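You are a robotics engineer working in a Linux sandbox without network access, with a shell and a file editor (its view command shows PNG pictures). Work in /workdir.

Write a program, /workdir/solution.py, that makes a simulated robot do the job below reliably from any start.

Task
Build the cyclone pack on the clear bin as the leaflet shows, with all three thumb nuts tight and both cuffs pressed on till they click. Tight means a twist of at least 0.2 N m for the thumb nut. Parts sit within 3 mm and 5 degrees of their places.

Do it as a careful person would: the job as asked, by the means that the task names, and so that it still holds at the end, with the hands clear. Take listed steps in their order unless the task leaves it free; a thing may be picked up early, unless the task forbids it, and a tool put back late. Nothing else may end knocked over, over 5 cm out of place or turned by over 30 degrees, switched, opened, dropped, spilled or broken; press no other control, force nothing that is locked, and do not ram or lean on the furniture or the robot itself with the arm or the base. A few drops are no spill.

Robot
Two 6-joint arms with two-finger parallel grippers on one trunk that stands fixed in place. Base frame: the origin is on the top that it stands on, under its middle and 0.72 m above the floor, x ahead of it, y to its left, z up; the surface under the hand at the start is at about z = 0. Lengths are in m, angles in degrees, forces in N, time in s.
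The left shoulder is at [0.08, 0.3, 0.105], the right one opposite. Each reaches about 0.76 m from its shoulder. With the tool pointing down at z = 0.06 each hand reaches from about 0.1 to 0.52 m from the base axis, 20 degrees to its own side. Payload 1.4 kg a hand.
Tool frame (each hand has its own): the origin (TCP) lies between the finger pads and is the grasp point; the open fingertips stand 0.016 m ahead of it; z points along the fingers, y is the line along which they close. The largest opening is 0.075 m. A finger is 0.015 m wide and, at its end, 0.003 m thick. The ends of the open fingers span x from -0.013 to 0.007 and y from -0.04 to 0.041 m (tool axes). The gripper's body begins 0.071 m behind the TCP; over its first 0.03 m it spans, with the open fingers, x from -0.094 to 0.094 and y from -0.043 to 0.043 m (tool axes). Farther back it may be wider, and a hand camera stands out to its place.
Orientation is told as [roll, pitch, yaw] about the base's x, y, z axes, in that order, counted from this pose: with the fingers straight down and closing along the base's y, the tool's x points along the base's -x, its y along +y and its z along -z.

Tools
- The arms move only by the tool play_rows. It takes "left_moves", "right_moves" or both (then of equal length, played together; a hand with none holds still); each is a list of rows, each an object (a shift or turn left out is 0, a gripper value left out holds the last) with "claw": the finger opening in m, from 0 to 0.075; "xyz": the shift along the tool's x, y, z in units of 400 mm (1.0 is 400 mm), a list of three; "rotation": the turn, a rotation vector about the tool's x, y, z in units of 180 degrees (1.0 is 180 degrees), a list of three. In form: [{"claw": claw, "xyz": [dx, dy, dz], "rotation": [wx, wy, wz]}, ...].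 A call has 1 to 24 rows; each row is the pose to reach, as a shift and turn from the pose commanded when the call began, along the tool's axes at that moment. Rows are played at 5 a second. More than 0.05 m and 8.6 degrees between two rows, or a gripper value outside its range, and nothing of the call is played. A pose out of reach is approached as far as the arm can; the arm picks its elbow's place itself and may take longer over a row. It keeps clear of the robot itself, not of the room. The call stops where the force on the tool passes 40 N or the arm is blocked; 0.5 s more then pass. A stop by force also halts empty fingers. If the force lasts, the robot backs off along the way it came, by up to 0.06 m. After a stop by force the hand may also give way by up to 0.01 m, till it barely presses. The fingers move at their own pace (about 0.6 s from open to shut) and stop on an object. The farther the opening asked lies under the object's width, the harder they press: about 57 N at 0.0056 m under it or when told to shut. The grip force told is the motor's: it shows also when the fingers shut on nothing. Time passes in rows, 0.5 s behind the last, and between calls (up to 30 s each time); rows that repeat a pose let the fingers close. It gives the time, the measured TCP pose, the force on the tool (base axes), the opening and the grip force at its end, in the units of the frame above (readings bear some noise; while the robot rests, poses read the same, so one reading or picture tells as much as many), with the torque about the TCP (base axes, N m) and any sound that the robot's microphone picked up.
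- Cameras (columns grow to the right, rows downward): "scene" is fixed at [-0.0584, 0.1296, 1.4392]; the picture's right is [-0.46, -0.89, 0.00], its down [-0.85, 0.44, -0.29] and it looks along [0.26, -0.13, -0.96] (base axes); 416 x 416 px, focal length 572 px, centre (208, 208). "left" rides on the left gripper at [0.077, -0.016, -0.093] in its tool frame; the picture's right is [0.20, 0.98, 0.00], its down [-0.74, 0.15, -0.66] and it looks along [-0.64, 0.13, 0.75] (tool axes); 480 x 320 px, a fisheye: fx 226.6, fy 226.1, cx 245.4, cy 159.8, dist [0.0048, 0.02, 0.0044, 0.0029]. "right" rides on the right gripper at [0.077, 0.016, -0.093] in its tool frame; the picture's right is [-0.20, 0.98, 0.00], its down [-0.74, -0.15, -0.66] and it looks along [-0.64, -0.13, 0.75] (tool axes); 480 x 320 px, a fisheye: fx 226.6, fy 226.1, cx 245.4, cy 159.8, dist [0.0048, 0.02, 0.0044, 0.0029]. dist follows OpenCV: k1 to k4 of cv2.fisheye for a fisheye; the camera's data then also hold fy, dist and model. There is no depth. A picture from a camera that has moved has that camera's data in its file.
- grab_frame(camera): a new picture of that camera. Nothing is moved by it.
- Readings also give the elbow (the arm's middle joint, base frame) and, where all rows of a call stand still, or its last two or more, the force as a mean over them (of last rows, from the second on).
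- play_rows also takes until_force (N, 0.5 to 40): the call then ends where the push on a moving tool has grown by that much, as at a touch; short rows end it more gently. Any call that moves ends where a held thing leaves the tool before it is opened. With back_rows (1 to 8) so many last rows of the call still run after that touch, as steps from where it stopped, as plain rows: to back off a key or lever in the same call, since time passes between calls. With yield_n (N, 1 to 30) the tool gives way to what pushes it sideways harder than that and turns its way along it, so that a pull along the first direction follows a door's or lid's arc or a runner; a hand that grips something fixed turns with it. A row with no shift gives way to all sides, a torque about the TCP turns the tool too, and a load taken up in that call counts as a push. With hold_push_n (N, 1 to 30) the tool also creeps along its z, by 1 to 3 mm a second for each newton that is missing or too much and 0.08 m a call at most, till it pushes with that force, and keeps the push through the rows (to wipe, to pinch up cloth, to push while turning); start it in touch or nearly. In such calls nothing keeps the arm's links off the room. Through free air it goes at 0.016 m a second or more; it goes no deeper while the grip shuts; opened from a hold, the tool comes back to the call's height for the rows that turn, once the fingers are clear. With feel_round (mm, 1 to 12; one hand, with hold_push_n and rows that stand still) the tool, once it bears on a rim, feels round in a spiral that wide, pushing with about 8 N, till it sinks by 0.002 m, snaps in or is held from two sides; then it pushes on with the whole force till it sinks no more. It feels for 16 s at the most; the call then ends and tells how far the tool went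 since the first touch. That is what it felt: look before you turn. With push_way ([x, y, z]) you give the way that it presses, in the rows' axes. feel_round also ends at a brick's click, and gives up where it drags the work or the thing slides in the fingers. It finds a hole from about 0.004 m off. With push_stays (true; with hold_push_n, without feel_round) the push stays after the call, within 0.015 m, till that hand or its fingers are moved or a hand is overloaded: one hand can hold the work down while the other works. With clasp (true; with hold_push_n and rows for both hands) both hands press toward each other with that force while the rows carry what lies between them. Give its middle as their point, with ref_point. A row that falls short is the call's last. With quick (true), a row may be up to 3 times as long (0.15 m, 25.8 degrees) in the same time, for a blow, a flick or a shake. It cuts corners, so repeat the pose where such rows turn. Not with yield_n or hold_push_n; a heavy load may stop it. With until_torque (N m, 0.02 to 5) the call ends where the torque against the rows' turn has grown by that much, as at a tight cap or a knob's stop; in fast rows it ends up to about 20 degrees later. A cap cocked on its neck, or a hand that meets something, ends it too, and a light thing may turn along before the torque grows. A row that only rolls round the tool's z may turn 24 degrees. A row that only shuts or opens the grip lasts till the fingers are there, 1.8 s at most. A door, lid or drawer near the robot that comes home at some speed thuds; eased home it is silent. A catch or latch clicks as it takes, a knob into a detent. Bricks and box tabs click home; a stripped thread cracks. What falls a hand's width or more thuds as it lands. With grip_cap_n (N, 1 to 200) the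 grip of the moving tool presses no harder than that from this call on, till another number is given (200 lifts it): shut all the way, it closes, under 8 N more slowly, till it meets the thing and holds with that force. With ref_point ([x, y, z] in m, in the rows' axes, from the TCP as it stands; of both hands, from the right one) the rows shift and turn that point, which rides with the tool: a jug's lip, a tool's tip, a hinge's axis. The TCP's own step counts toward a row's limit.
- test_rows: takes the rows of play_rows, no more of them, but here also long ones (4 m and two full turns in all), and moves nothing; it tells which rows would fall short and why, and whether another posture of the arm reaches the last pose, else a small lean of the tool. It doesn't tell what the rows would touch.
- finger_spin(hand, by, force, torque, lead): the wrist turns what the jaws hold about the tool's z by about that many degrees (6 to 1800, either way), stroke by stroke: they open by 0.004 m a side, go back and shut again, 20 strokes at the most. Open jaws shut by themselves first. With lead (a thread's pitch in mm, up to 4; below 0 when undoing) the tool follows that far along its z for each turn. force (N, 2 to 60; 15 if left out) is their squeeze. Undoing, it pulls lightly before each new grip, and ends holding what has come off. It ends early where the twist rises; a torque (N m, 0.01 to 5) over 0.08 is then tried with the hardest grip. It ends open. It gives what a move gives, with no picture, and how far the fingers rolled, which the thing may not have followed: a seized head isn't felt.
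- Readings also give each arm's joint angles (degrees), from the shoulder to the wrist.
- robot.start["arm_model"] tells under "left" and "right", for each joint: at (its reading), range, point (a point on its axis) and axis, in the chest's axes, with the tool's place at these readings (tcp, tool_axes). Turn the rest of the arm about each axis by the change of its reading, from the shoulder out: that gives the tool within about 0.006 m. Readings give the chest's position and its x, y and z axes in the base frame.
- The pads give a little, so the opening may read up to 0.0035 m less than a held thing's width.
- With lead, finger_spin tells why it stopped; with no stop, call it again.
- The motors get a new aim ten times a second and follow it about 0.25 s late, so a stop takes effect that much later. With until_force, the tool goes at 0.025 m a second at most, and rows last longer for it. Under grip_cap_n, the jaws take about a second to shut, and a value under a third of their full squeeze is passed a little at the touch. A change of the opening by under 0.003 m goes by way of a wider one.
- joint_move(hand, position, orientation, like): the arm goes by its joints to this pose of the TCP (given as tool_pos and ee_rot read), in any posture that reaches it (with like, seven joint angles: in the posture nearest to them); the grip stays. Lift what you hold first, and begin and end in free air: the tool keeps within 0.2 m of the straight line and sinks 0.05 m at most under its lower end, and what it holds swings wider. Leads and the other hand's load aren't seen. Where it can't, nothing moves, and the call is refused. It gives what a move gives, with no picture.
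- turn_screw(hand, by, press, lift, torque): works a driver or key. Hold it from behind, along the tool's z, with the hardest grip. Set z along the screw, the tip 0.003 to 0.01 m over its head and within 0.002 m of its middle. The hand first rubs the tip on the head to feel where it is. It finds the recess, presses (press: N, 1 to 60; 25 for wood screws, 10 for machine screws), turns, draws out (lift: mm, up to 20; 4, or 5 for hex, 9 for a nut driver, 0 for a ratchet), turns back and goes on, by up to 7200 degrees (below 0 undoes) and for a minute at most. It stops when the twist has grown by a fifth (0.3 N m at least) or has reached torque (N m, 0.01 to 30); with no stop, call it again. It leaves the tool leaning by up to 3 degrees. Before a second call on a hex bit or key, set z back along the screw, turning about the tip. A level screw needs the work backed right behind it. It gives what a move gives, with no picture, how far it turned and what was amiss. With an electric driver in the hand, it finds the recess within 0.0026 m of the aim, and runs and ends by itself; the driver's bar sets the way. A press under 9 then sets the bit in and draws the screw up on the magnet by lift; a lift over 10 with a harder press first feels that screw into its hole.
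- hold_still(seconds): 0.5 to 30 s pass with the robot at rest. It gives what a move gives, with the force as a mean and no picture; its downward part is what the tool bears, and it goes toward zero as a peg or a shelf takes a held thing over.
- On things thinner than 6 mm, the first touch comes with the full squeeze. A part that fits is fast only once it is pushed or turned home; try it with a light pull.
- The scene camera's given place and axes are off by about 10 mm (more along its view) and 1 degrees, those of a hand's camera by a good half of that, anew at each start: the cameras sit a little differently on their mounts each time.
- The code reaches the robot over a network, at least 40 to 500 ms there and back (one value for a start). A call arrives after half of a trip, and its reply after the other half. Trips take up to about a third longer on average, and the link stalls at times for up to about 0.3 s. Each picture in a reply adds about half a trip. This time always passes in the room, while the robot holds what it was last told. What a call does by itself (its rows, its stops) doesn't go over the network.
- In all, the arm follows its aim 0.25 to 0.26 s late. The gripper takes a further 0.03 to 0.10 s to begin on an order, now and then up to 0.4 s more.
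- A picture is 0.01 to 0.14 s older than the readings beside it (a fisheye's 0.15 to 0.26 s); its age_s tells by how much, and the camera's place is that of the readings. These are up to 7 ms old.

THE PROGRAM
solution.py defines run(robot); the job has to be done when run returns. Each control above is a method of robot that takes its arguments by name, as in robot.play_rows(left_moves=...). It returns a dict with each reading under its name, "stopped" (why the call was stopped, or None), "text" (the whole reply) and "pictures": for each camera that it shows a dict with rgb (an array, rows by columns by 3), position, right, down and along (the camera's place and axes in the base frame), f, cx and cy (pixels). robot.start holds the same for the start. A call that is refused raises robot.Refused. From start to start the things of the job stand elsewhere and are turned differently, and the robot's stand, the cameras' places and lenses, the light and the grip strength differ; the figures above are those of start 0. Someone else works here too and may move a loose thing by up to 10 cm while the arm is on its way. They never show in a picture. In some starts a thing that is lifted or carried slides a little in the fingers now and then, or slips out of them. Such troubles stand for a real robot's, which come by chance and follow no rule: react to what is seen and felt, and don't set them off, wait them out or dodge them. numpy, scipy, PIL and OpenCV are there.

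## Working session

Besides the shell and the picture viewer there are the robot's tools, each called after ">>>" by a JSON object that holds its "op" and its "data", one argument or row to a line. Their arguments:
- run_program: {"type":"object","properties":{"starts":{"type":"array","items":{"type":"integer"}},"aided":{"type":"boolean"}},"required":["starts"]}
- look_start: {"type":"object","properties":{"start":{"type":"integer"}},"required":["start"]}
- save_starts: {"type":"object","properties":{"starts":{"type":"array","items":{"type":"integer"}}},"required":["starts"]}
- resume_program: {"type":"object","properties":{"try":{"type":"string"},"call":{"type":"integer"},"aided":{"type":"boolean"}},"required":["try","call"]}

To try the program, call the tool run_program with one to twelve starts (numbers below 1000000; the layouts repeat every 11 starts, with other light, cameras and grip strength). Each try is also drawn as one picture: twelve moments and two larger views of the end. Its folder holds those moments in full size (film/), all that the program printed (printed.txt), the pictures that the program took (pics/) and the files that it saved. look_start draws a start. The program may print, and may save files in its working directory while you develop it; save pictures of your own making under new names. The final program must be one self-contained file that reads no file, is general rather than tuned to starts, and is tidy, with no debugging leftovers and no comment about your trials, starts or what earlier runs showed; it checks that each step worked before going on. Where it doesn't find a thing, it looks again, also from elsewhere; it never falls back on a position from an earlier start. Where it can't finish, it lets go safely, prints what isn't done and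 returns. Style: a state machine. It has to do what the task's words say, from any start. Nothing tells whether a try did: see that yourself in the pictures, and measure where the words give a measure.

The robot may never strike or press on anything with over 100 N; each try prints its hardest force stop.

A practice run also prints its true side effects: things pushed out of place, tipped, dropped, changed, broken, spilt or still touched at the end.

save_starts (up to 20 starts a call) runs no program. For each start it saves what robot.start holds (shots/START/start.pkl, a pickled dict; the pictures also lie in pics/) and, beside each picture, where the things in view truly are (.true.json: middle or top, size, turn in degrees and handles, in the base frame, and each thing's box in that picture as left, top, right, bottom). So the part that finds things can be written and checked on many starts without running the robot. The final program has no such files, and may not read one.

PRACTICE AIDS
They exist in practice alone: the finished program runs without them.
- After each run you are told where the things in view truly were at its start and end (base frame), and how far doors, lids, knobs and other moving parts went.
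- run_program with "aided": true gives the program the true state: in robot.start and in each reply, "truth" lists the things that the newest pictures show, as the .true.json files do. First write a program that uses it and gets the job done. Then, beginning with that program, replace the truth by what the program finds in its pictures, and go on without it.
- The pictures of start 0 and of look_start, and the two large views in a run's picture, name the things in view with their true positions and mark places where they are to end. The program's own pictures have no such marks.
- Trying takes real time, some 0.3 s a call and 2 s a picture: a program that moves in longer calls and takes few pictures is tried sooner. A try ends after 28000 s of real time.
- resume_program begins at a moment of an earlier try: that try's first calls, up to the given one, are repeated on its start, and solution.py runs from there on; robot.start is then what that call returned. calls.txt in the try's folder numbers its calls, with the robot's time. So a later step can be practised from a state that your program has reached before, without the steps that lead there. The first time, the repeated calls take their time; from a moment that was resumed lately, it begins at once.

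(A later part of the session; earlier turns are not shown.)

```bash
cd /workdir; ls; wc -l src/* dev/*.py; cat src/a_base.py src/c_gauge.py dev/g1.py dev/dv.py
```

```text
__pycache__
dev
mk.sh
pics
runs
shots
solution.py
src
src_old
start0
v
   366 src/a_base.py
   220 src/c_fit.py
   227 src/c_gauge.py
   143 src/d_parts.py
   192 src/e_arm.py
   152 src/f_plan.py
    21 dev/an1.py
    41 dev/ba.py
    19 dev/c1.py
    10 dev/c2.py
    29 dev/c3.py
    10 dev/c4.py
    14 dev/c5.py
    16 dev/c6.py
     9 dev/c7.py
    20 dev/c8.py
    21 dev/c9.py
    50 dev/dv.py
    22 dev/e1.py
    45 dev/e2.py
    25 dev/f1.py
    14 dev/f2.py
    15 dev/g1.py
    51 dev/gba.py
     8 dev/h1.py
    12 dev/h2.py
    48 dev/h3.py
    12 dev/h4.py
    13 dev/h5.py
    20 dev/k1.py
    18 dev/k2.py
    16 dev/k3.py
    32 dev/kfit.py
    36 dev/kin0.py
    64 dev/lib0.py
     7 dev/lv.py
    15 dev/mont.py
    12 dev/p1.py
    17 dev/p2.py
     6 dev/p3.py
    20 dev/q1.py
    15 dev/q2.py
    18 dev/q3.py
    16 dev/q4.py
    49 dev/s1.py
     8 dev/s2.py
    54 dev/sfm.py
    36 dev/shapefit.py
    34 dev/shapes0.py
   160 dev/t1.py
    17 dev/t2.py
    34 dev/t3.py
    25 dev/t4.py
    30 dev/t_common.py
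   194 dev/tmp.py
  2778 total
"""Builds the cyclone pack on the clear bin with two arms and their hand cameras."""
import math
import time

import cv2
import numpy as np
import scipy.sparse as sparse
from scipy.spatial import ConvexHull
from scipy.spatial.transform import Rotation

cv2.setNumThreads(1)

HANDS = ("left", "right")
SIDE = {"left": 1, "right": -1}
JOINTS = [0, 1, 3, 4, 5, 6]
TOOL_DOWN = np.diag([-1.0, 1.0, -1.0])
UP = np.array([0.0, 0.0, 1.0])
MM = 0.001


# ---------------------------------------------------------------- geometry

def norm(v):
    return math.sqrt(float(np.dot(v, v)))


def wrap(degrees):
    return (degrees + 180.0) % 360.0 - 180.0


def turn(vector):
    """Rotation matrix of a rotation vector."""
    angle = norm(vector)
    if angle < 1e-12:
        return np.eye(3)
    x, y, z = np.asarray(vector) / angle
    c, s = math.cos(angle), math.sin(angle)
    d = 1 - c
    return np.array([[c + x * x * d, x * y * d - z * s, x * z * d + y * s],
                     [x * y * d + z * s, c + y * y * d, y * z * d - x * s],
                     [x * z * d - y * s, y * z * d + x * s, c + z * z * d]])


def turn_vector(R):
    """Rotation vector of a rotation matrix."""
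    v = 0.5 * np.array([R[2, 1] - R[1, 2], R[0, 2] - R[2, 0], R[1, 0] - R[0, 1]])
    s, c = norm(v), 0.5 * (R[0, 0] + R[1, 1] + R[2, 2] - 1)
    if c < -0.9:
        return Rotation.from_matrix(R).as_rotvec()
    return v if s < 1e-9 else v * (math.atan2(s, c) / s)


def yaw_turn(degrees):
    return turn(UP * math.radians(degrees))


def pose(position=(0, 0, 0), R=None):
    T = np.eye(4)
    T[:3, 3] = position
    if R is not None:
        T[:3, :3] = R
    return T


def inverse(T):
    return pose(-T[:3, :3].T @ T[:3, 3], T[:3, :3].T)


def apply(T, points):
    return np.asarray(points) @ T[:3, :3].T + T[:3, 3]


def shifted(T, shift):
    return pose(T[:3, 3] + shift, T[:3, :3])


def nudged(T, step):
    """T moved by step[:3] and turned about its own origin by step[3:] (outer axes)."""
    return pose(T[:3, 3] + step[:3], turn(step[3:]) @ T[:3, :3])


def gap(A, B):
    """The step that nudges A onto B."""
    return np.concatenate([B[:3, 3] - A[:3, 3], turn_vector(B[:3, :3] @ A[:3, :3].T)])


def yaw_of(T):
    return math.degrees(math.atan2(T[1, 0] - T[0, 1], T[0, 0] + T[1, 1]))


def lean_of(T):
    return math.degrees(math.acos(min(1.0, max(-1.0, T[2, 2]))))


def tool_axes(heading, tilt):
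    """Fingers leaning by tilt towards heading, closing along a level line."""
    return yaw_turn(heading) @ turn([0, -math.radians(tilt), 0]) @ TOOL_DOWN


def read_pose(reply, hand):
    R = Rotation.from_euler("xyz", reply[hand + "_ee_rot"], degrees=True).as_matrix()
    return pose(reply[hand + "_tool_pos"], R @ TOOL_DOWN)


def read_joints(reply, hand):
    return np.radians(np.array(reply[hand + "_joint angles"], float)[JOINTS])


def cross_rows(a, b):
    return a[..., [1, 2, 0]] * b[..., [2, 0, 1]] - a[..., [2, 0, 1]] * b[..., [1, 2, 0]]


def angle_about(axis, a, b):
    """The turn about axis that takes the direction a nearest to b."""
    return math.atan2(axis @ cross_rows(a, b), a @ b - (a @ axis) * (b @ axis))


# ---------------------------------------------------------------- arm model

class Chain:
    """Kinematics of one arm and the errors between its readings and its true pose."""

    OFFSETS, MOUNT, SAG = slice(0, 6), slice(6, 12), slice(12, 16)
    LENS, BASE, LINKS = slice(16, 20), slice(20, 26), slice(26, 41)
    ERROR_MEAN = np.r_[np.zeros(12), np.radians([0.06, 0.16, 0.25, 0.5]), 0.5, 0.4, np.zeros(23)]
    ERROR_SPREAD = np.r_[np.radians([1, 1, 1.5, 3, 3, 4]), [7 * MM] * 3, np.radians([0.5] * 3),
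                         np.radians([0.03, 0.07, 0.12, 0.3]), 0.4, 0.4, 0.6, 0.6,
                         6 * MM, 6 * MM, 3 * MM, np.radians([0.6, 0.6, 0.3]), [0.6 * MM] * 15]
    PLAY = np.radians([0.11, 0.02, 0.02, 0.02, 0.06, 0.03])

    def __init__(self, model, chest):
        self.zero = np.radians(np.array(model["at"])[JOINTS])
        self.limits = np.radians(np.array(model["range"])[JOINTS])
        self.points = np.array(model["point"])[JOINTS] + chest
        axes = np.array(model["axis"])[JOINTS]
        self.axes = axes / np.linalg.norm(axes, axis=1)[:, None]
        R = Rotation.from_matrix(np.array(model["tool_axes"]).T).as_matrix()
        self.tool = pose(np.array(model["tcp"]) + chest, R)
        self.errors = self.ERROR_MEAN.copy()

    def frames(self, q, flawed=False):
        """Tool pose, a point on and the direction of each joint axis, and each link's turn."""
        R, t = np.eye(3), np.zeros(3)
        if flawed:
            base, links = self.errors[self.BASE], self.errors[self.LINKS].reshape(5, 3)
            R = turn(base[3:])
            t = self.points[0] + base[:3] - R @ self.points[0]
        points, axes, turns = np.empty((6, 3)), np.empty((6, 3)), []
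        for i in range(6):
            points[i] = R @ self.points[i] + t
            axes[i] = R @ self.axes[i]
            Q = turn(axes[i] * (q[i] - self.zero[i]))
            R, t = Q @ R, Q @ (t - points[i]) + points[i]
            turns.append(R)
            if flawed and i < 5:
                t = t + R @ links[i]
        return pose(t, R) @ self.tool, points, axes, turns

    def forward(self, q):
        """The pose of the tool as the robot reads and commands it."""
        return self.frames(q)[0]

    def true_angles(self, q, drift):
        """drift tells, from -1 to 1, on which side of its play each joint lies."""
        angles = q + self.errors[self.OFFSETS] - self.PLAY * drift
        angles[1:5] += self.errors[self.SAG] * self.weight_torque(q)[1:5]
        return angles

    def true_pose(self, q, drift=0.0):
        return self.frames(self.true_angles(q, drift), True)[0]

    def mount(self):
        error = self.errors[self.MOUNT]
        return pose(error[:3], turn(error[3:]))

    def error_slopes(self, q, camera):
        """How the camera's pose (6) and lens (4) change with each of the errors."""
        _, pivots, axes, turns = self.frames(self.true_angles(q, 0.0), True)
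        eye, slopes = camera[:3, 3], np.zeros((10, len(self.errors)))
        joints = np.vstack([cross_rows(axes, eye - pivots).T, axes.T])
        slopes[:6, self.OFFSETS] = joints
        slopes[:6, self.MOUNT] = np.kron(np.eye(2), camera[:3, :3])
        slopes[:6, self.SAG] = joints[:, 1:5] * self.weight_torque(q)[1:5]
        slopes[6:, self.LENS] = np.eye(4)
        slopes[:6, self.BASE] = np.eye(6)
        slopes[:3, self.BASE][:, 3:] = cross_rows(np.eye(3), eye - pivots[0]).T
        slopes[:3, self.LINKS] = np.hstack(turns[:5])
        return slopes

    def weight_torque(self, q):
        """Torque of the arm's own weight on each joint."""
        T, p, axes, _ = self.frames(q)
        centres = [(p[1] + p[2]) / 2, (p[2] + p[3]) / 2, (p[3] + p[4]) / 2, p[5],
                   apply(T, [-0.04, 0, -0.09])]
        torque = np.zeros(6)
        for link, (mass, centre) in enumerate(zip((1.2, 0.9, 0.4, 0.4, 0.6), centres)):
            lever = centre - p[:link + 2]
            a = axes[:link + 2]
            torque[:link + 2] += 9.81 * mass * (a[:, 1] * lever[:, 0] - a[:, 0] * lever[:, 1])
        return torque

    def jacobian(self, q, flawed=False):
        T, points, axes, _ = self.frames(q, flawed)
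        return T, np.vstack([cross_rows(axes, T[:3, 3] - points).T, axes.T])

    def guess(self, T):
        """Joint angles for T in closed form, good to a degree or two, and whatever their limits."""
        p, axes = self.points, self.axes
        wrist = p[4] + axes[4] * ((p[5] - p[4]) @ axes[4])
        motion = T @ inverse(self.tool)
        swing = angle_about(axes[0], wrist - p[0], apply(motion, wrist) - p[0])
        motion = pose(p[0], turn(-swing * axes[0])) @ pose(-p[0]) @ motion
        last = motion[:3, :3] @ axes[5]
        pitch = angle_about(axes[1], axes[4], cross_rows(axes[1], last))
        R = turn(pitch * axes[1])
        bend = angle_about(axes[4], axes[5], R.T @ last)
        roll = turn_vector((R @ turn(bend * axes[4])).T @ motion[:3, :3]) @ axes[5]
        span = apply(motion, wrist) - R @ (wrist - p[3]) - p[1]
        upper, fore = p[2] - p[1], p[3] - p[2]
        a, b, c = norm(upper), norm(fore), norm(span)
        elbow = math.acos(min(1.0, max(-1.0, (c * c - a * a - b * b) / (2 * a * b))))
        elbow -= angle_about(axes[1], upper, fore)
        shoulder = angle_about(axes[1], upper + turn(elbow * axes[1]) @ fore, span)
        q = self.zero + [swing, shoulder, elbow, pitch - shoulder - elbow, bend, roll]
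        return (q - self.errors[self.OFFSETS] + math.pi) % (2 * math.pi) - math.pi

    def solve(self, T, margin=3.0):
        """Joint readings at which the tool truly is at T, or None."""
        low = self.limits[:, 0] + math.radians(margin)
        high = self.limits[:, 1] - math.radians(margin)
        low[2] = max(low[2], math.radians(14))
        q = self.guess(T)
        for step in range(6):
            slack = 0.0 if step > 1 else 0.1
            if (q < low - slack).any() or (q > high + slack).any():
                return None
            now, J = self.jacobian(self.true_angles(q, 0.0), True)
            error = gap(now, T)
            if step > 1 and norm(error) < 5e-5:
                return q
            q = q + J.T @ np.linalg.solve(J @ J.T + 1e-7 * np.eye(6), error)
        return None

    def fine_angles(self, q, T):
        """The joint readings q made finer by the reading T of the tool's pose."""
        now, J = self.jacobian(q)
        weight = np.r_[[12.0] * 3, [1.0] * 3]
        J = J * weight[:, None]
        return q + np.linalg.solve(J.T @ J + np.eye(6), J.T @ (gap(now, T) * weight))


# ---------------------------------------------------------------- cameras

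def hull_planes(corners):
    """Faces of the convex body with these corners (mm)."""
    return np.unique(ConvexHull(np.array(corners) * MM).equations.round(7), axis=0)


def finger_piece(*levels):
    return hull_planes([(x, y, z) for z, back, thick in levels for x in (7, back) for y in (0, thick)])


FINGER_HULLS = [finger_piece((16, -5, 2.8), (9, -10.5, 3.9), (-11.8, -29, 7.4)),
                finger_piece((-11.8, -29, 7.4), (-45, -59, 21.4), (-58, -72, 25))]
PALM_HULL = hull_planes([(x, y, z) for x in (-94, 8) for y in (-50, 50) for z in (-54, -130)])


class View:
    """A hand camera's picture with its calibrated pose."""

    def __init__(self, picture, hand, chain, q, drift, opening, other_arm):
        self.rgb = np.asarray(picture["rgb"])
        self.hand, self.chain, self.q, self.drift, self.opening = hand, chain, q, drift, opening
        axes = np.c_[picture["right"], picture["down"], picture["along"]]
        read = pose(picture["position"], Rotation.from_matrix(axes).as_matrix())
        self.on_tool = inverse(chain.forward(q)) @ read
        self.told = np.array([picture["f"], picture["fy"], picture["cx"], picture["cy"]], float)
        self.dist = np.array(picture["dist"], float)
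        self.other_arm, self.gradient = other_arm, None
        self.recalibrate()

    def recalibrate(self):
        self.tool = self.chain.true_pose(self.q, self.drift)
        self.T = self.tool @ self.on_tool @ self.chain.mount()
        self.lens = self.told + self.chain.errors[Chain.LENS]

    def inside(self, pixels):
        u, v = pixels[..., 0], pixels[..., 1]
        return (u > 3) & (u < 476) & (v > 3) & (v < 316) & (np.hypot(u - 245, v - 160) < 245)

    def behind_hand(self, points, margin=1.2 * MM):
        """Whether the camera's own hand hides each point."""
        back = inverse(self.tool)
        eye = apply(back, self.T[:3, 3])
        way = apply(back, points) - eye
        pieces = [(PALM_HULL, np.ones(3), 0.0)]
        pieces += [(planes, np.array([1, side, 1]), self.opening / 2) for planes in FINGER_HULLS for side in (-1, 1)]
        hidden = np.zeros(len(points), bool)
        for planes, mirror, out in pieces:
            rate = (way * mirror) @ planes[:, :3].T + 1e-12
            share = (margin - planes[:, 3] - planes[:, :3] @ (eye * mirror - [0, out, 0])) / rate
            enter = np.where(rate < 0, share, 0).max(1)
            hidden |= enter < np.where(rate > 0, share, 1).min(1, initial=1)
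        return hidden

    def behind_other_arm(self, points):
        way = points - self.T[:3, 3]
        length = np.linalg.norm(way, axis=1)[:, None]
        centres = self.other_arm[:, :3] - self.T[:3, 3]
        along = np.clip((way / length) @ centres.T, 0, length)
        return ((centres ** 2).sum(1) - 2 * along * ((way / length) @ centres.T) + along ** 2
                < self.other_arm[:, 3] ** 2).any(1)

    def shows(self, points, margin=1.2 * MM):
        """Whether each point is in the picture and not behind the robot."""
        shown = self.inside(self.project(points))
        shown[shown] = ~(self.behind_hand(points[shown], margin) | self.behind_other_arm(points[shown]))
        return shown

    def sees(self, point, within):
        """Whether the point is near and roughly ahead of the camera."""
        way = point - self.T[:3, 3]
        return norm(way) < within and way @ self.T[:3, 2] > 0.4 * norm(way)

    def free_pixels(self):
        """Mask of the pixels that show the room."""
        pixels = np.dstack(np.meshgrid(np.arange(120), np.arange(80))).reshape(-1, 2) * 4 + 1.5
        free = self.inside(pixels) & ~self.behind_hand(self.T[:3, 3] + self.rays(pixels), 3 * MM)
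        return np.kron(free.reshape(80, 120), np.ones((4, 4))).astype(np.uint8)

    def slopes(self):
        """Colour gradients along x and y, on a scale that does not depend on the light."""
        if self.gradient is None:
            light = cv2.GaussianBlur((self.rgb.astype(np.float32) / 180) ** 2.2, (0, 0), 0.6)
            around = cv2.blur(cv2.blur(light.mean(2), (15, 15)), (15, 15)) + 0.03
            self.gradient = np.dstack([cv2.Scharr(light, -1, 1, 0), cv2.Scharr(light, -1, 0, 1)])
< truncated lines 405-466 >
...= np.vstack([a + (share + 0.01) * (b - a) for a, b in lines])

    def outline():
        view.recalibrate()
        pixels, _, by_view = pixel_slopes(view, apply(view.tool, points))
        along = (view.project(apply(view.tool, ahead)) - pixels) * np.repeat([1, -1], len(points) // 2)[:, None]
        normals = np.c_[-along[:, 1], along[:, 0]] / np.linalg.norm(along, axis=1)[:, None]
        return pixels, normals, np.einsum("na,nak->nk", normals, by_view)

    _, normals, _ = outline()
    shifts = np.stack(np.meshgrid(*[np.arange(-24, 25, 2) * MM] * 3), -1).reshape(-1, 1, 3)
    pixels = view.pixels_of(apply(inverse(view.T) @ view.tool, points) - shifts)
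    soft = cv2.GaussianBlur(np.log(light + 0.05), (0, 0), 2.0)
    contrast = (sample(soft, pixels + 3 * normals) - sample(soft, pixels - 3 * normals)).mean(1)
    chain.errors[Chain.MOUNT][:3] += shifts[contrast.argmax(), 0]
    for reach in (6, 5, 3, 3, 3, 3):
        pixels, normals, by_view = outline()
        offsets = np.linspace(-reach, reach, 8 * reach + 1)
        rise = np.diff(sample(light, pixels[:, None] + offsets[:, None] * normals[:, None]), axis=1)
        top = np.maximum(rise - 0.5 * rise.max(1, keepdims=True), 1e-9)
        miss = top @ (offsets[1:] - 0.125) / top.sum(1)
        weight = (rise.max(1) > 0.01) / (0.6 ** 2 + miss ** 2)
        J = by_view @ chain.error_slopes(view.q, view.T)
        J[:, :Chain.MOUNT.start] = J[:, Chain.SAG] = J[:, Chain.BASE.start:] = 0
        H, prior = J.T @ (J * weight[:, None]), Chain.ERROR_SPREAD ** -2.0
        chain.errors += np.linalg.solve(H + np.diag(prior),
                                        J.T @ (weight * miss) - prior * (chain.errors - Chain.ERROR_MEAN))
    for each in views:
        each.recalibrate()
    return (H, chain.errors.copy()) if np.mean(np.abs(miss) < 1.0) > 0.7 else None


def feature_tracks(views):
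    """Picture points that show the same spot of the room in three or more views."""
    sift = cv2.SIFT_create(nfeatures=600, contrastThreshold=0.02)
    masks = {view.hand: view for view in views}
    masks = {hand: cv2.erode(view.free_pixels(), np.ones((9, 9), np.uint8)) for hand, view in masks.items()}
    found = []
    for view in views:
        keys, codes = sift.detectAndCompute(cv2.cvtColor(view.rgb, cv2.COLOR_RGB2GRAY), masks[view.hand])
        pixels = np.array([key.pt for key in keys]).reshape(-1, 2) - 0.25
        codes = np.ones((0, 128), np.float32) if codes is None else codes
        keep = ~view.behind_other_arm(view.T[:3, 3] + view.rays(pixels))
        found.append((pixels[keep], np.sqrt(codes / codes.sum(1, keepdims=True))[keep], view.bearings(pixels[keep])))
    parent = {}

    def root(item):
        while parent.setdefault(item, item) != item:
            parent[item] = parent[parent[item]]
            item = parent[item]
        return item

    for i, (_, codes_i, rays_i) in enumerate(found):
        for j, (_, codes_j, rays_j) in enumerate(found[:i]):
            if min(len(codes_i), len(codes_j)) < 20 or views[i].T[:3, 2] @ views[j].T[:3, 2] < 0.1:
                continue
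            distance = 2 - 2 * codes_i @ codes_j.T
            rows = np.arange(len(distance))
            best = distance.argmin(1)
            mutual = distance.argmin(0)[best] == rows
            first = distance[rows, best]
            distance[rows, best] = 9
            a = rows[mutual & (first < 0.6 * distance.min(1))]
            b = best[a]
            if len(a) < 15:
                continue
            _, inlier = cv2.findEssentialMat(rays_i[a, :2] / rays_i[a, 2:], rays_j[b, :2] / rays_j[b, 2:],
                                             np.eye(3), cv2.USAC_FAST, 0.99, 0.006, 200)
            if inlier is not None and inlier.sum() >= 14:
                for x, y in zip(a[inlier[:, 0] > 0], b[inlier[:, 0] > 0]):
                    parent[root((i, x))] = root((j, y))
    groups = {}
    for item in list(parent):
        groups.setdefault(root(item), []).append(item)
    return [[(i, found[i][0][k]) for i, k in group] for group in groups.values()
            if len(group) >= 3 and len({i for i, _ in group}) == len(group)]


class Adjustment:
    """Least-squares fit of both arms' errors to a set of views.

    Besides the errors, each view has a little slack of its own, and each thing its x, y and yaw.
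    """

    SLACK = np.r_[[0.4 * MM] * 3, [0.0012] * 3]

    def __init__(self, views, mounts):
        self.views, self.mounts = views, mounts
        self.chains = {view.hand: view.chain for view in views}
        self.slack = np.zeros((len(views), 6))
        self.spots, self.spot_miss = np.zeros((0, 3)), np.inf

    def solve(self, H, b, things=()):
        """One step, given the normal equations for ten numbers a view and three a thing."""
        count, width = len(self.views), len(Chain.ERROR_MEAN)
        first = {hand: 6 * count + width * k for k, hand in enumerate(self.chains)}
        size = 6 * count + width * len(first)
        link = np.zeros((len(b), size + 3 * len(things)))
        link[10 * count:, size:] = np.eye(3 * len(things))
        for i, view in enumerate(self.views):
            link[10 * i:10 * i + 6, 6 * i:6 * i + 6] = np.eye(6)
            link[10 * i:10 * i + 10, first[view.hand]:first[view.hand] + width] = view.chain.error_slopes(view.q, view.T)
        prior = np.r_[np.tile(self.SLACK, count), np.tile(Chain.ERROR_SPREAD, len(first)),
                      np.tile([0.01, 0.01, 0.1], len(things))] ** -2.0
        state = np.r_[self.slack.ravel(), *[c.errors - Chain.ERROR_MEAN for c in self.chains.values()],
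                      np.zeros(3 * len(things))]
        H, b = link.T @ H @ link + np.diag(prior), link.T @ b - prior * state
        for hand, chain in self.chains.items():
            part, (known, errors) = slice(first[hand], first[hand] + width), self.mounts[hand]
            H[part, part] += known
            b[part] += known @ (errors - chain.errors)
        change = np.linalg.solve(H, b)
        self.slack += change[:6 * count].reshape(count, 6)
        for hand, chain in self.chains.items():
            chain.errors += change[first[hand]:first[hand] + width]
        for view, slack in zip(self.views, self.slack):
            view.recalibrate()
            view.T = nudged(view.T, slack)
        for thing, (x, y, yaw) in zip(things, change[size:].reshape(-1, 3)):
            thing.T = nudged(thing.T, np.array([x, y, 0, 0, 0, yaw]))
        return (link @ change)[:10 * count]

    def match_features(self):
        """Fits the errors to spots that show in several views; returns whether there were enough."""
        tracks = feature_tracks(self.views)
        if len(tracks) < 60:
            return False
        self.view_of = np.array([i for track in tracks for i, _ in track])
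        self.spot_of = np.array([k for k, track in enumerate(tracks) for _ in track])
        self.seen = np.array([pixel for track in tracks for _, pixel in track])
        self.members = [np.flatnonzero(self.view_of == i) for i in range(len(self.views))]
        rays = np.empty((len(self.seen), 3))
        for view, rows in zip(self.views, self.members):
            rays[rows] = view.rays(self.seen[rows])
        eyes = np.array([view.T[:3, 3] for view in self.views])[self.view_of]
        across = np.eye(3) - rays[:, :, None] * rays[:, None, :]
        A, b = np.zeros((len(tracks), 3, 3)), np.zeros((len(tracks), 3))
        np.add.at(A, self.spot_of, across + 0.005 * np.eye(3))
        np.add.at(b, self.spot_of, np.einsum("nij,nj->ni", across, eyes) + 0.005 * (eyes + 0.4 * rays))
        self.spots = np.linalg.solve(A, b[..., None])[..., 0]
        for step in range(26):
            self.step(max(0.5, 20 * 0.8 ** step))
        return np.median(self.spot_miss) < 0.7

    def step(self, scale, things=(), H=0.0, b=0.0):
        """One step on the spots, weighed as if off by scale pixels, and on any further equations."""
        count, spots = len(self.seen), len(self.spots)
        miss, by_point, by_view = np.empty((count, 2)), np.empty((count, 2, 3)), np.empty((count, 2, 10))
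        for view, rows in zip(self.views, self.members):
            pixels, by_point[rows], by_view[rows] = pixel_slopes(view, self.spots[self.spot_of[rows]])
            miss[rows] = self.seen[rows] - pixels
        self.spot_miss = np.linalg.norm(miss, axis=1)
        weight = 1 / np.hypot(scale, self.spot_miss)
        order = np.arange(count + 1)
        Jv = sparse.bsr_matrix((by_view * weight[:, None, None], self.view_of, order),
                               shape=(2 * count, 10 * len(self.views))).tocsr()
        Jp = sparse.bsr_matrix((by_point * weight[:, None, None], self.spot_of, order),
                               shape=(2 * count, 3 * spots)).tocsr()
        r = (miss * weight[:, None]).ravel()
        D = np.tile(100 * np.eye(3), (spots, 1, 1))
        np.add.at(D, self.spot_of, np.einsum("nki,nkj,n->nij", by_point, by_point, weight ** 2))
        self.spot_spread = np.linalg.inv(D)
        spread = sparse.bsr_matrix((self.spot_spread, np.arange(spots), np.arange(spots + 1))).tocsr()
        B = Jv.T @ Jp
        BD = B @ spread
        more = (0, 3 * len(things))
        change = self.solve(H + np.pad((Jv.T @ Jv - BD @ B.T).toarray(), more),
                            b + np.pad(Jv.T @ r - BD @ (Jp.T @ r), more), things)
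        self.spots += (spread @ (Jp.T @ r - B.T @ change)).reshape(-1, 3)

    def match_things(self, things, reach):
        """Fits the errors and the places of things that stand on the table to their edges."""
        bodies = [(thing.kind.shape, thing.T) for thing in things]
        traces = []
        for i, view in enumerate(self.views):
            for k, (shape, T) in enumerate(bodies):
                if view.sees(T[:3, 3], 0.45):
                    trace = Trace(view, shape, T, bodies[:k] + bodies[k + 1:], reach)
                    traces += [(i, k, trace)] * (len(trace.points) >= 6)
            view.gradient = None
        size = 10 * len(self.views) + 3 * len(things)
        for width in (0.6 * reach, 0.4 * reach, 1.2, 0.9, 0.7):
            H, b = np.zeros((size, size)), np.zeros(size)
            for i, k, trace in traces:
                T = things[k].T
                points = apply(T, trace.points)
                pixels, by_point, by_view = pixel_slopes(trace.view, points)
                miss, weight = trace.match(((pixels - trace.pixels) * trace.normals).sum(1), width)
                across = np.einsum("na,nak->nk", trace.normals, by_point)
                spin = cross_rows(points - T[:3, 3], across)[:, 2] * things[k].kind.keyed
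                J = np.c_[np.einsum("na,nak->nk", trace.normals, by_view), across[:, :2], spin]
                weight = weight * min(0.5, 40 / len(miss)) / max(0.6, 0.6 * width) ** 2
                own = np.r_[10 * i:10 * i + 10, 10 * len(self.views) + 3 * k + np.arange(3)]
                H[np.ix_(own, own)] += J.T @ (J * weight[:, None])
                b[own] += J.T @ (weight * miss)
            self.step(0.5, things, H, b)
from dv import *
for n in eval(sys.argv[1]):
    arms,V,W=survey(n);t0=time.time()
    M={h:gauge_mount([v for v in V if v.hand==h]) for h in HANDS}
    print(n,len(W),[(M[h] is not None,(arms[h].chain.errors[6:9]*1e3).round(1),np.degrees(arms[h].chain.errors[9:12]).round(2)) for h in HANDS],round(time.time()-t0,1))
    if None in M.values(): continue
    A=Adjustment(V,M);ok=A.match_features();print('  ',ok,len(A.spots),len(A.seen),np.median(A.spot_miss).round(2),'min/view',min(len(m) for m in A.members),'slack',(A.slack.std(0)*[1e3,1e3,1e3,57,57,57]).round(2),round(time.time()-t0,1))
    print('  ',[(np.degrees(arms[h].chain.errors[:6]).round(1),(arms[h].chain.errors[6:9]*1e3).round(1)) for h in HANDS])
    D=[]
    for t in W:
        vs=sorted([v for v in V if v.sees(t.T[:3,3],0.45)],key=lambda v:norm(v.T[:3,3]-t.T[:3,3]))[:12]
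        f=fit_shapes([(t.kind.shape,t.T)],vs,[.01,.01,.01,0,0,0],pose(t.T[:3,3]),[],8);D.append((*t.T[:2,3]*1e3,*f.step[:3]*1e3,f.quality))
    D=np.array(D);print('   offset mean',D[:,2:].mean(0).round(1),'max',abs(D[:,2:5]).max(0).round(1),'minq',D[:,5].min().round(2))
    for v in V: v.gradient=None
    dump((arms,V,W,A),f'dev/ba{n}.pkl')
import os,glob,pickle,sys
os.environ['OPENBLAS_NUM_THREADS']='1'
for f in sorted(glob.glob('/workdir/src/*.py')): exec(compile(open(f).read(),f,'exec'),globals())
np.set_printoptions(suppress=True,linewidth=200)
def oldviews(path,chains=None):
    log=pickle.load(open(path,'rb'));st=log[0][2]
    chains=chains or {h:Chain(st['arm_model'][h],np.array(st['chest position'])) for h in HANDS}
    V=[];last=st;dr={h:np.zeros(6) for h in HANDS}
    for k,c,r in log:
        if k!='pic':
            for h in HANDS:
                d=read_joints(r,h)-read_joints(last,h); dr[h]=np.where(abs(d)>0.004,np.sign(d),dr[h])
            last=r;continue
        if c!='scene': V.append(View(r['pictures'][c],c,chains[c],read_joints(last,c),dr[c],last[c+'_opening']))
    return st,chains,V
def oldmasks(V):
    masks={}
    for h in HANDS:
        g=np.array([cv2.cvtColor(v.rgb,cv2.COLOR_RGB2GRAY) for v in V if v.hand==h])
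        masks[h]=cv2.erode((np.percentile(g,85,axis=0)>95).astype(np.uint8),np.ones((9,9),np.uint8))
    return masks
class Crop:
    """upright pinhole crop around a point"""
    def __init__(s,v,c,half,n=400):
        s.v=v;s.c=np.array(c,float);e=v.T[:3,3];s.D=norm(s.c-e);z=(s.c-e)/s.D;x=np.cross(z,UP);x/=norm(x);y=np.cross(z,x)
        s.R=np.c_[x,y,z];s.n=n;s.k=n/2/half
        g=(np.arange(n)-n/2+0.5)/s.k;P=s.c+g[None,:,None]*x+g[:,None,None]*y
        uv=v.project(P).astype(np.float32);s.im=cv2.remap(v.rgb[:,:,::-1],uv[...,0],uv[...,1],cv2.INTER_CUBIC)
        s.el=np.degrees(np.arcsin(-z[2]))
    def px(s,P):
        X=(np.asarray(P)-s.v.T[:3,3])@s.R;return X[...,:2]/X[...,2:]*s.D*s.k+s.n/2-0.5
    def dots(s,P,col=(0,255,0),r=0):
        for u in s.px(P).reshape(-1,2):
            if abs(u).max()<5000: cv2.circle(s.im,(int(round(u[0])),int(round(u[1]))),r,col,-1)
    def gamma(s,g): s.im=(255*(s.im/255.)**g).astype(np.uint8)
    def text(s,t): cv2.putText(s.im,t,(3,14),0,0.45,(0,255,255),1)
def sheet(ims,cols,out='/workdir/v/a.png'):
    ims=list(ims);H=max(i.shape[0] for i in ims);W=max(i.shape[1] for i in ims)
    ims=[cv2.copyMakeBorder(i,0,H-i.shape[0],0,W-i.shape[1],0) for i in ims]
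    while len(ims)%cols: ims.append(ims[0]*0)
    cv2.imwrite(out,np.vstack([np.hstack(ims[i:i+cols]) for i in range(0,len(ims),cols)]))
exec(open('/workdir/dev/t_common.py').read())
def survey(n,run='020'):
    arms,V,TR=load(f'/workdir/runs/{run}_start{n}/log.pkl');W=[]
    for t in TR:
        K=[k for k in KN.values() if k.name==t['name']]
        if K:
            T=pose([*t['centre'][:2],0],yaw_turn(t['yaw']+90));T=T@pose([-0.0111*K[0].eared,0,0])
            if not any(w.kind is K[0] and norm(w.T[:3,3]-T[:3,3])<0.004 for w in W): W.append(Thing(K[0],T))
    return arms,V,W
```

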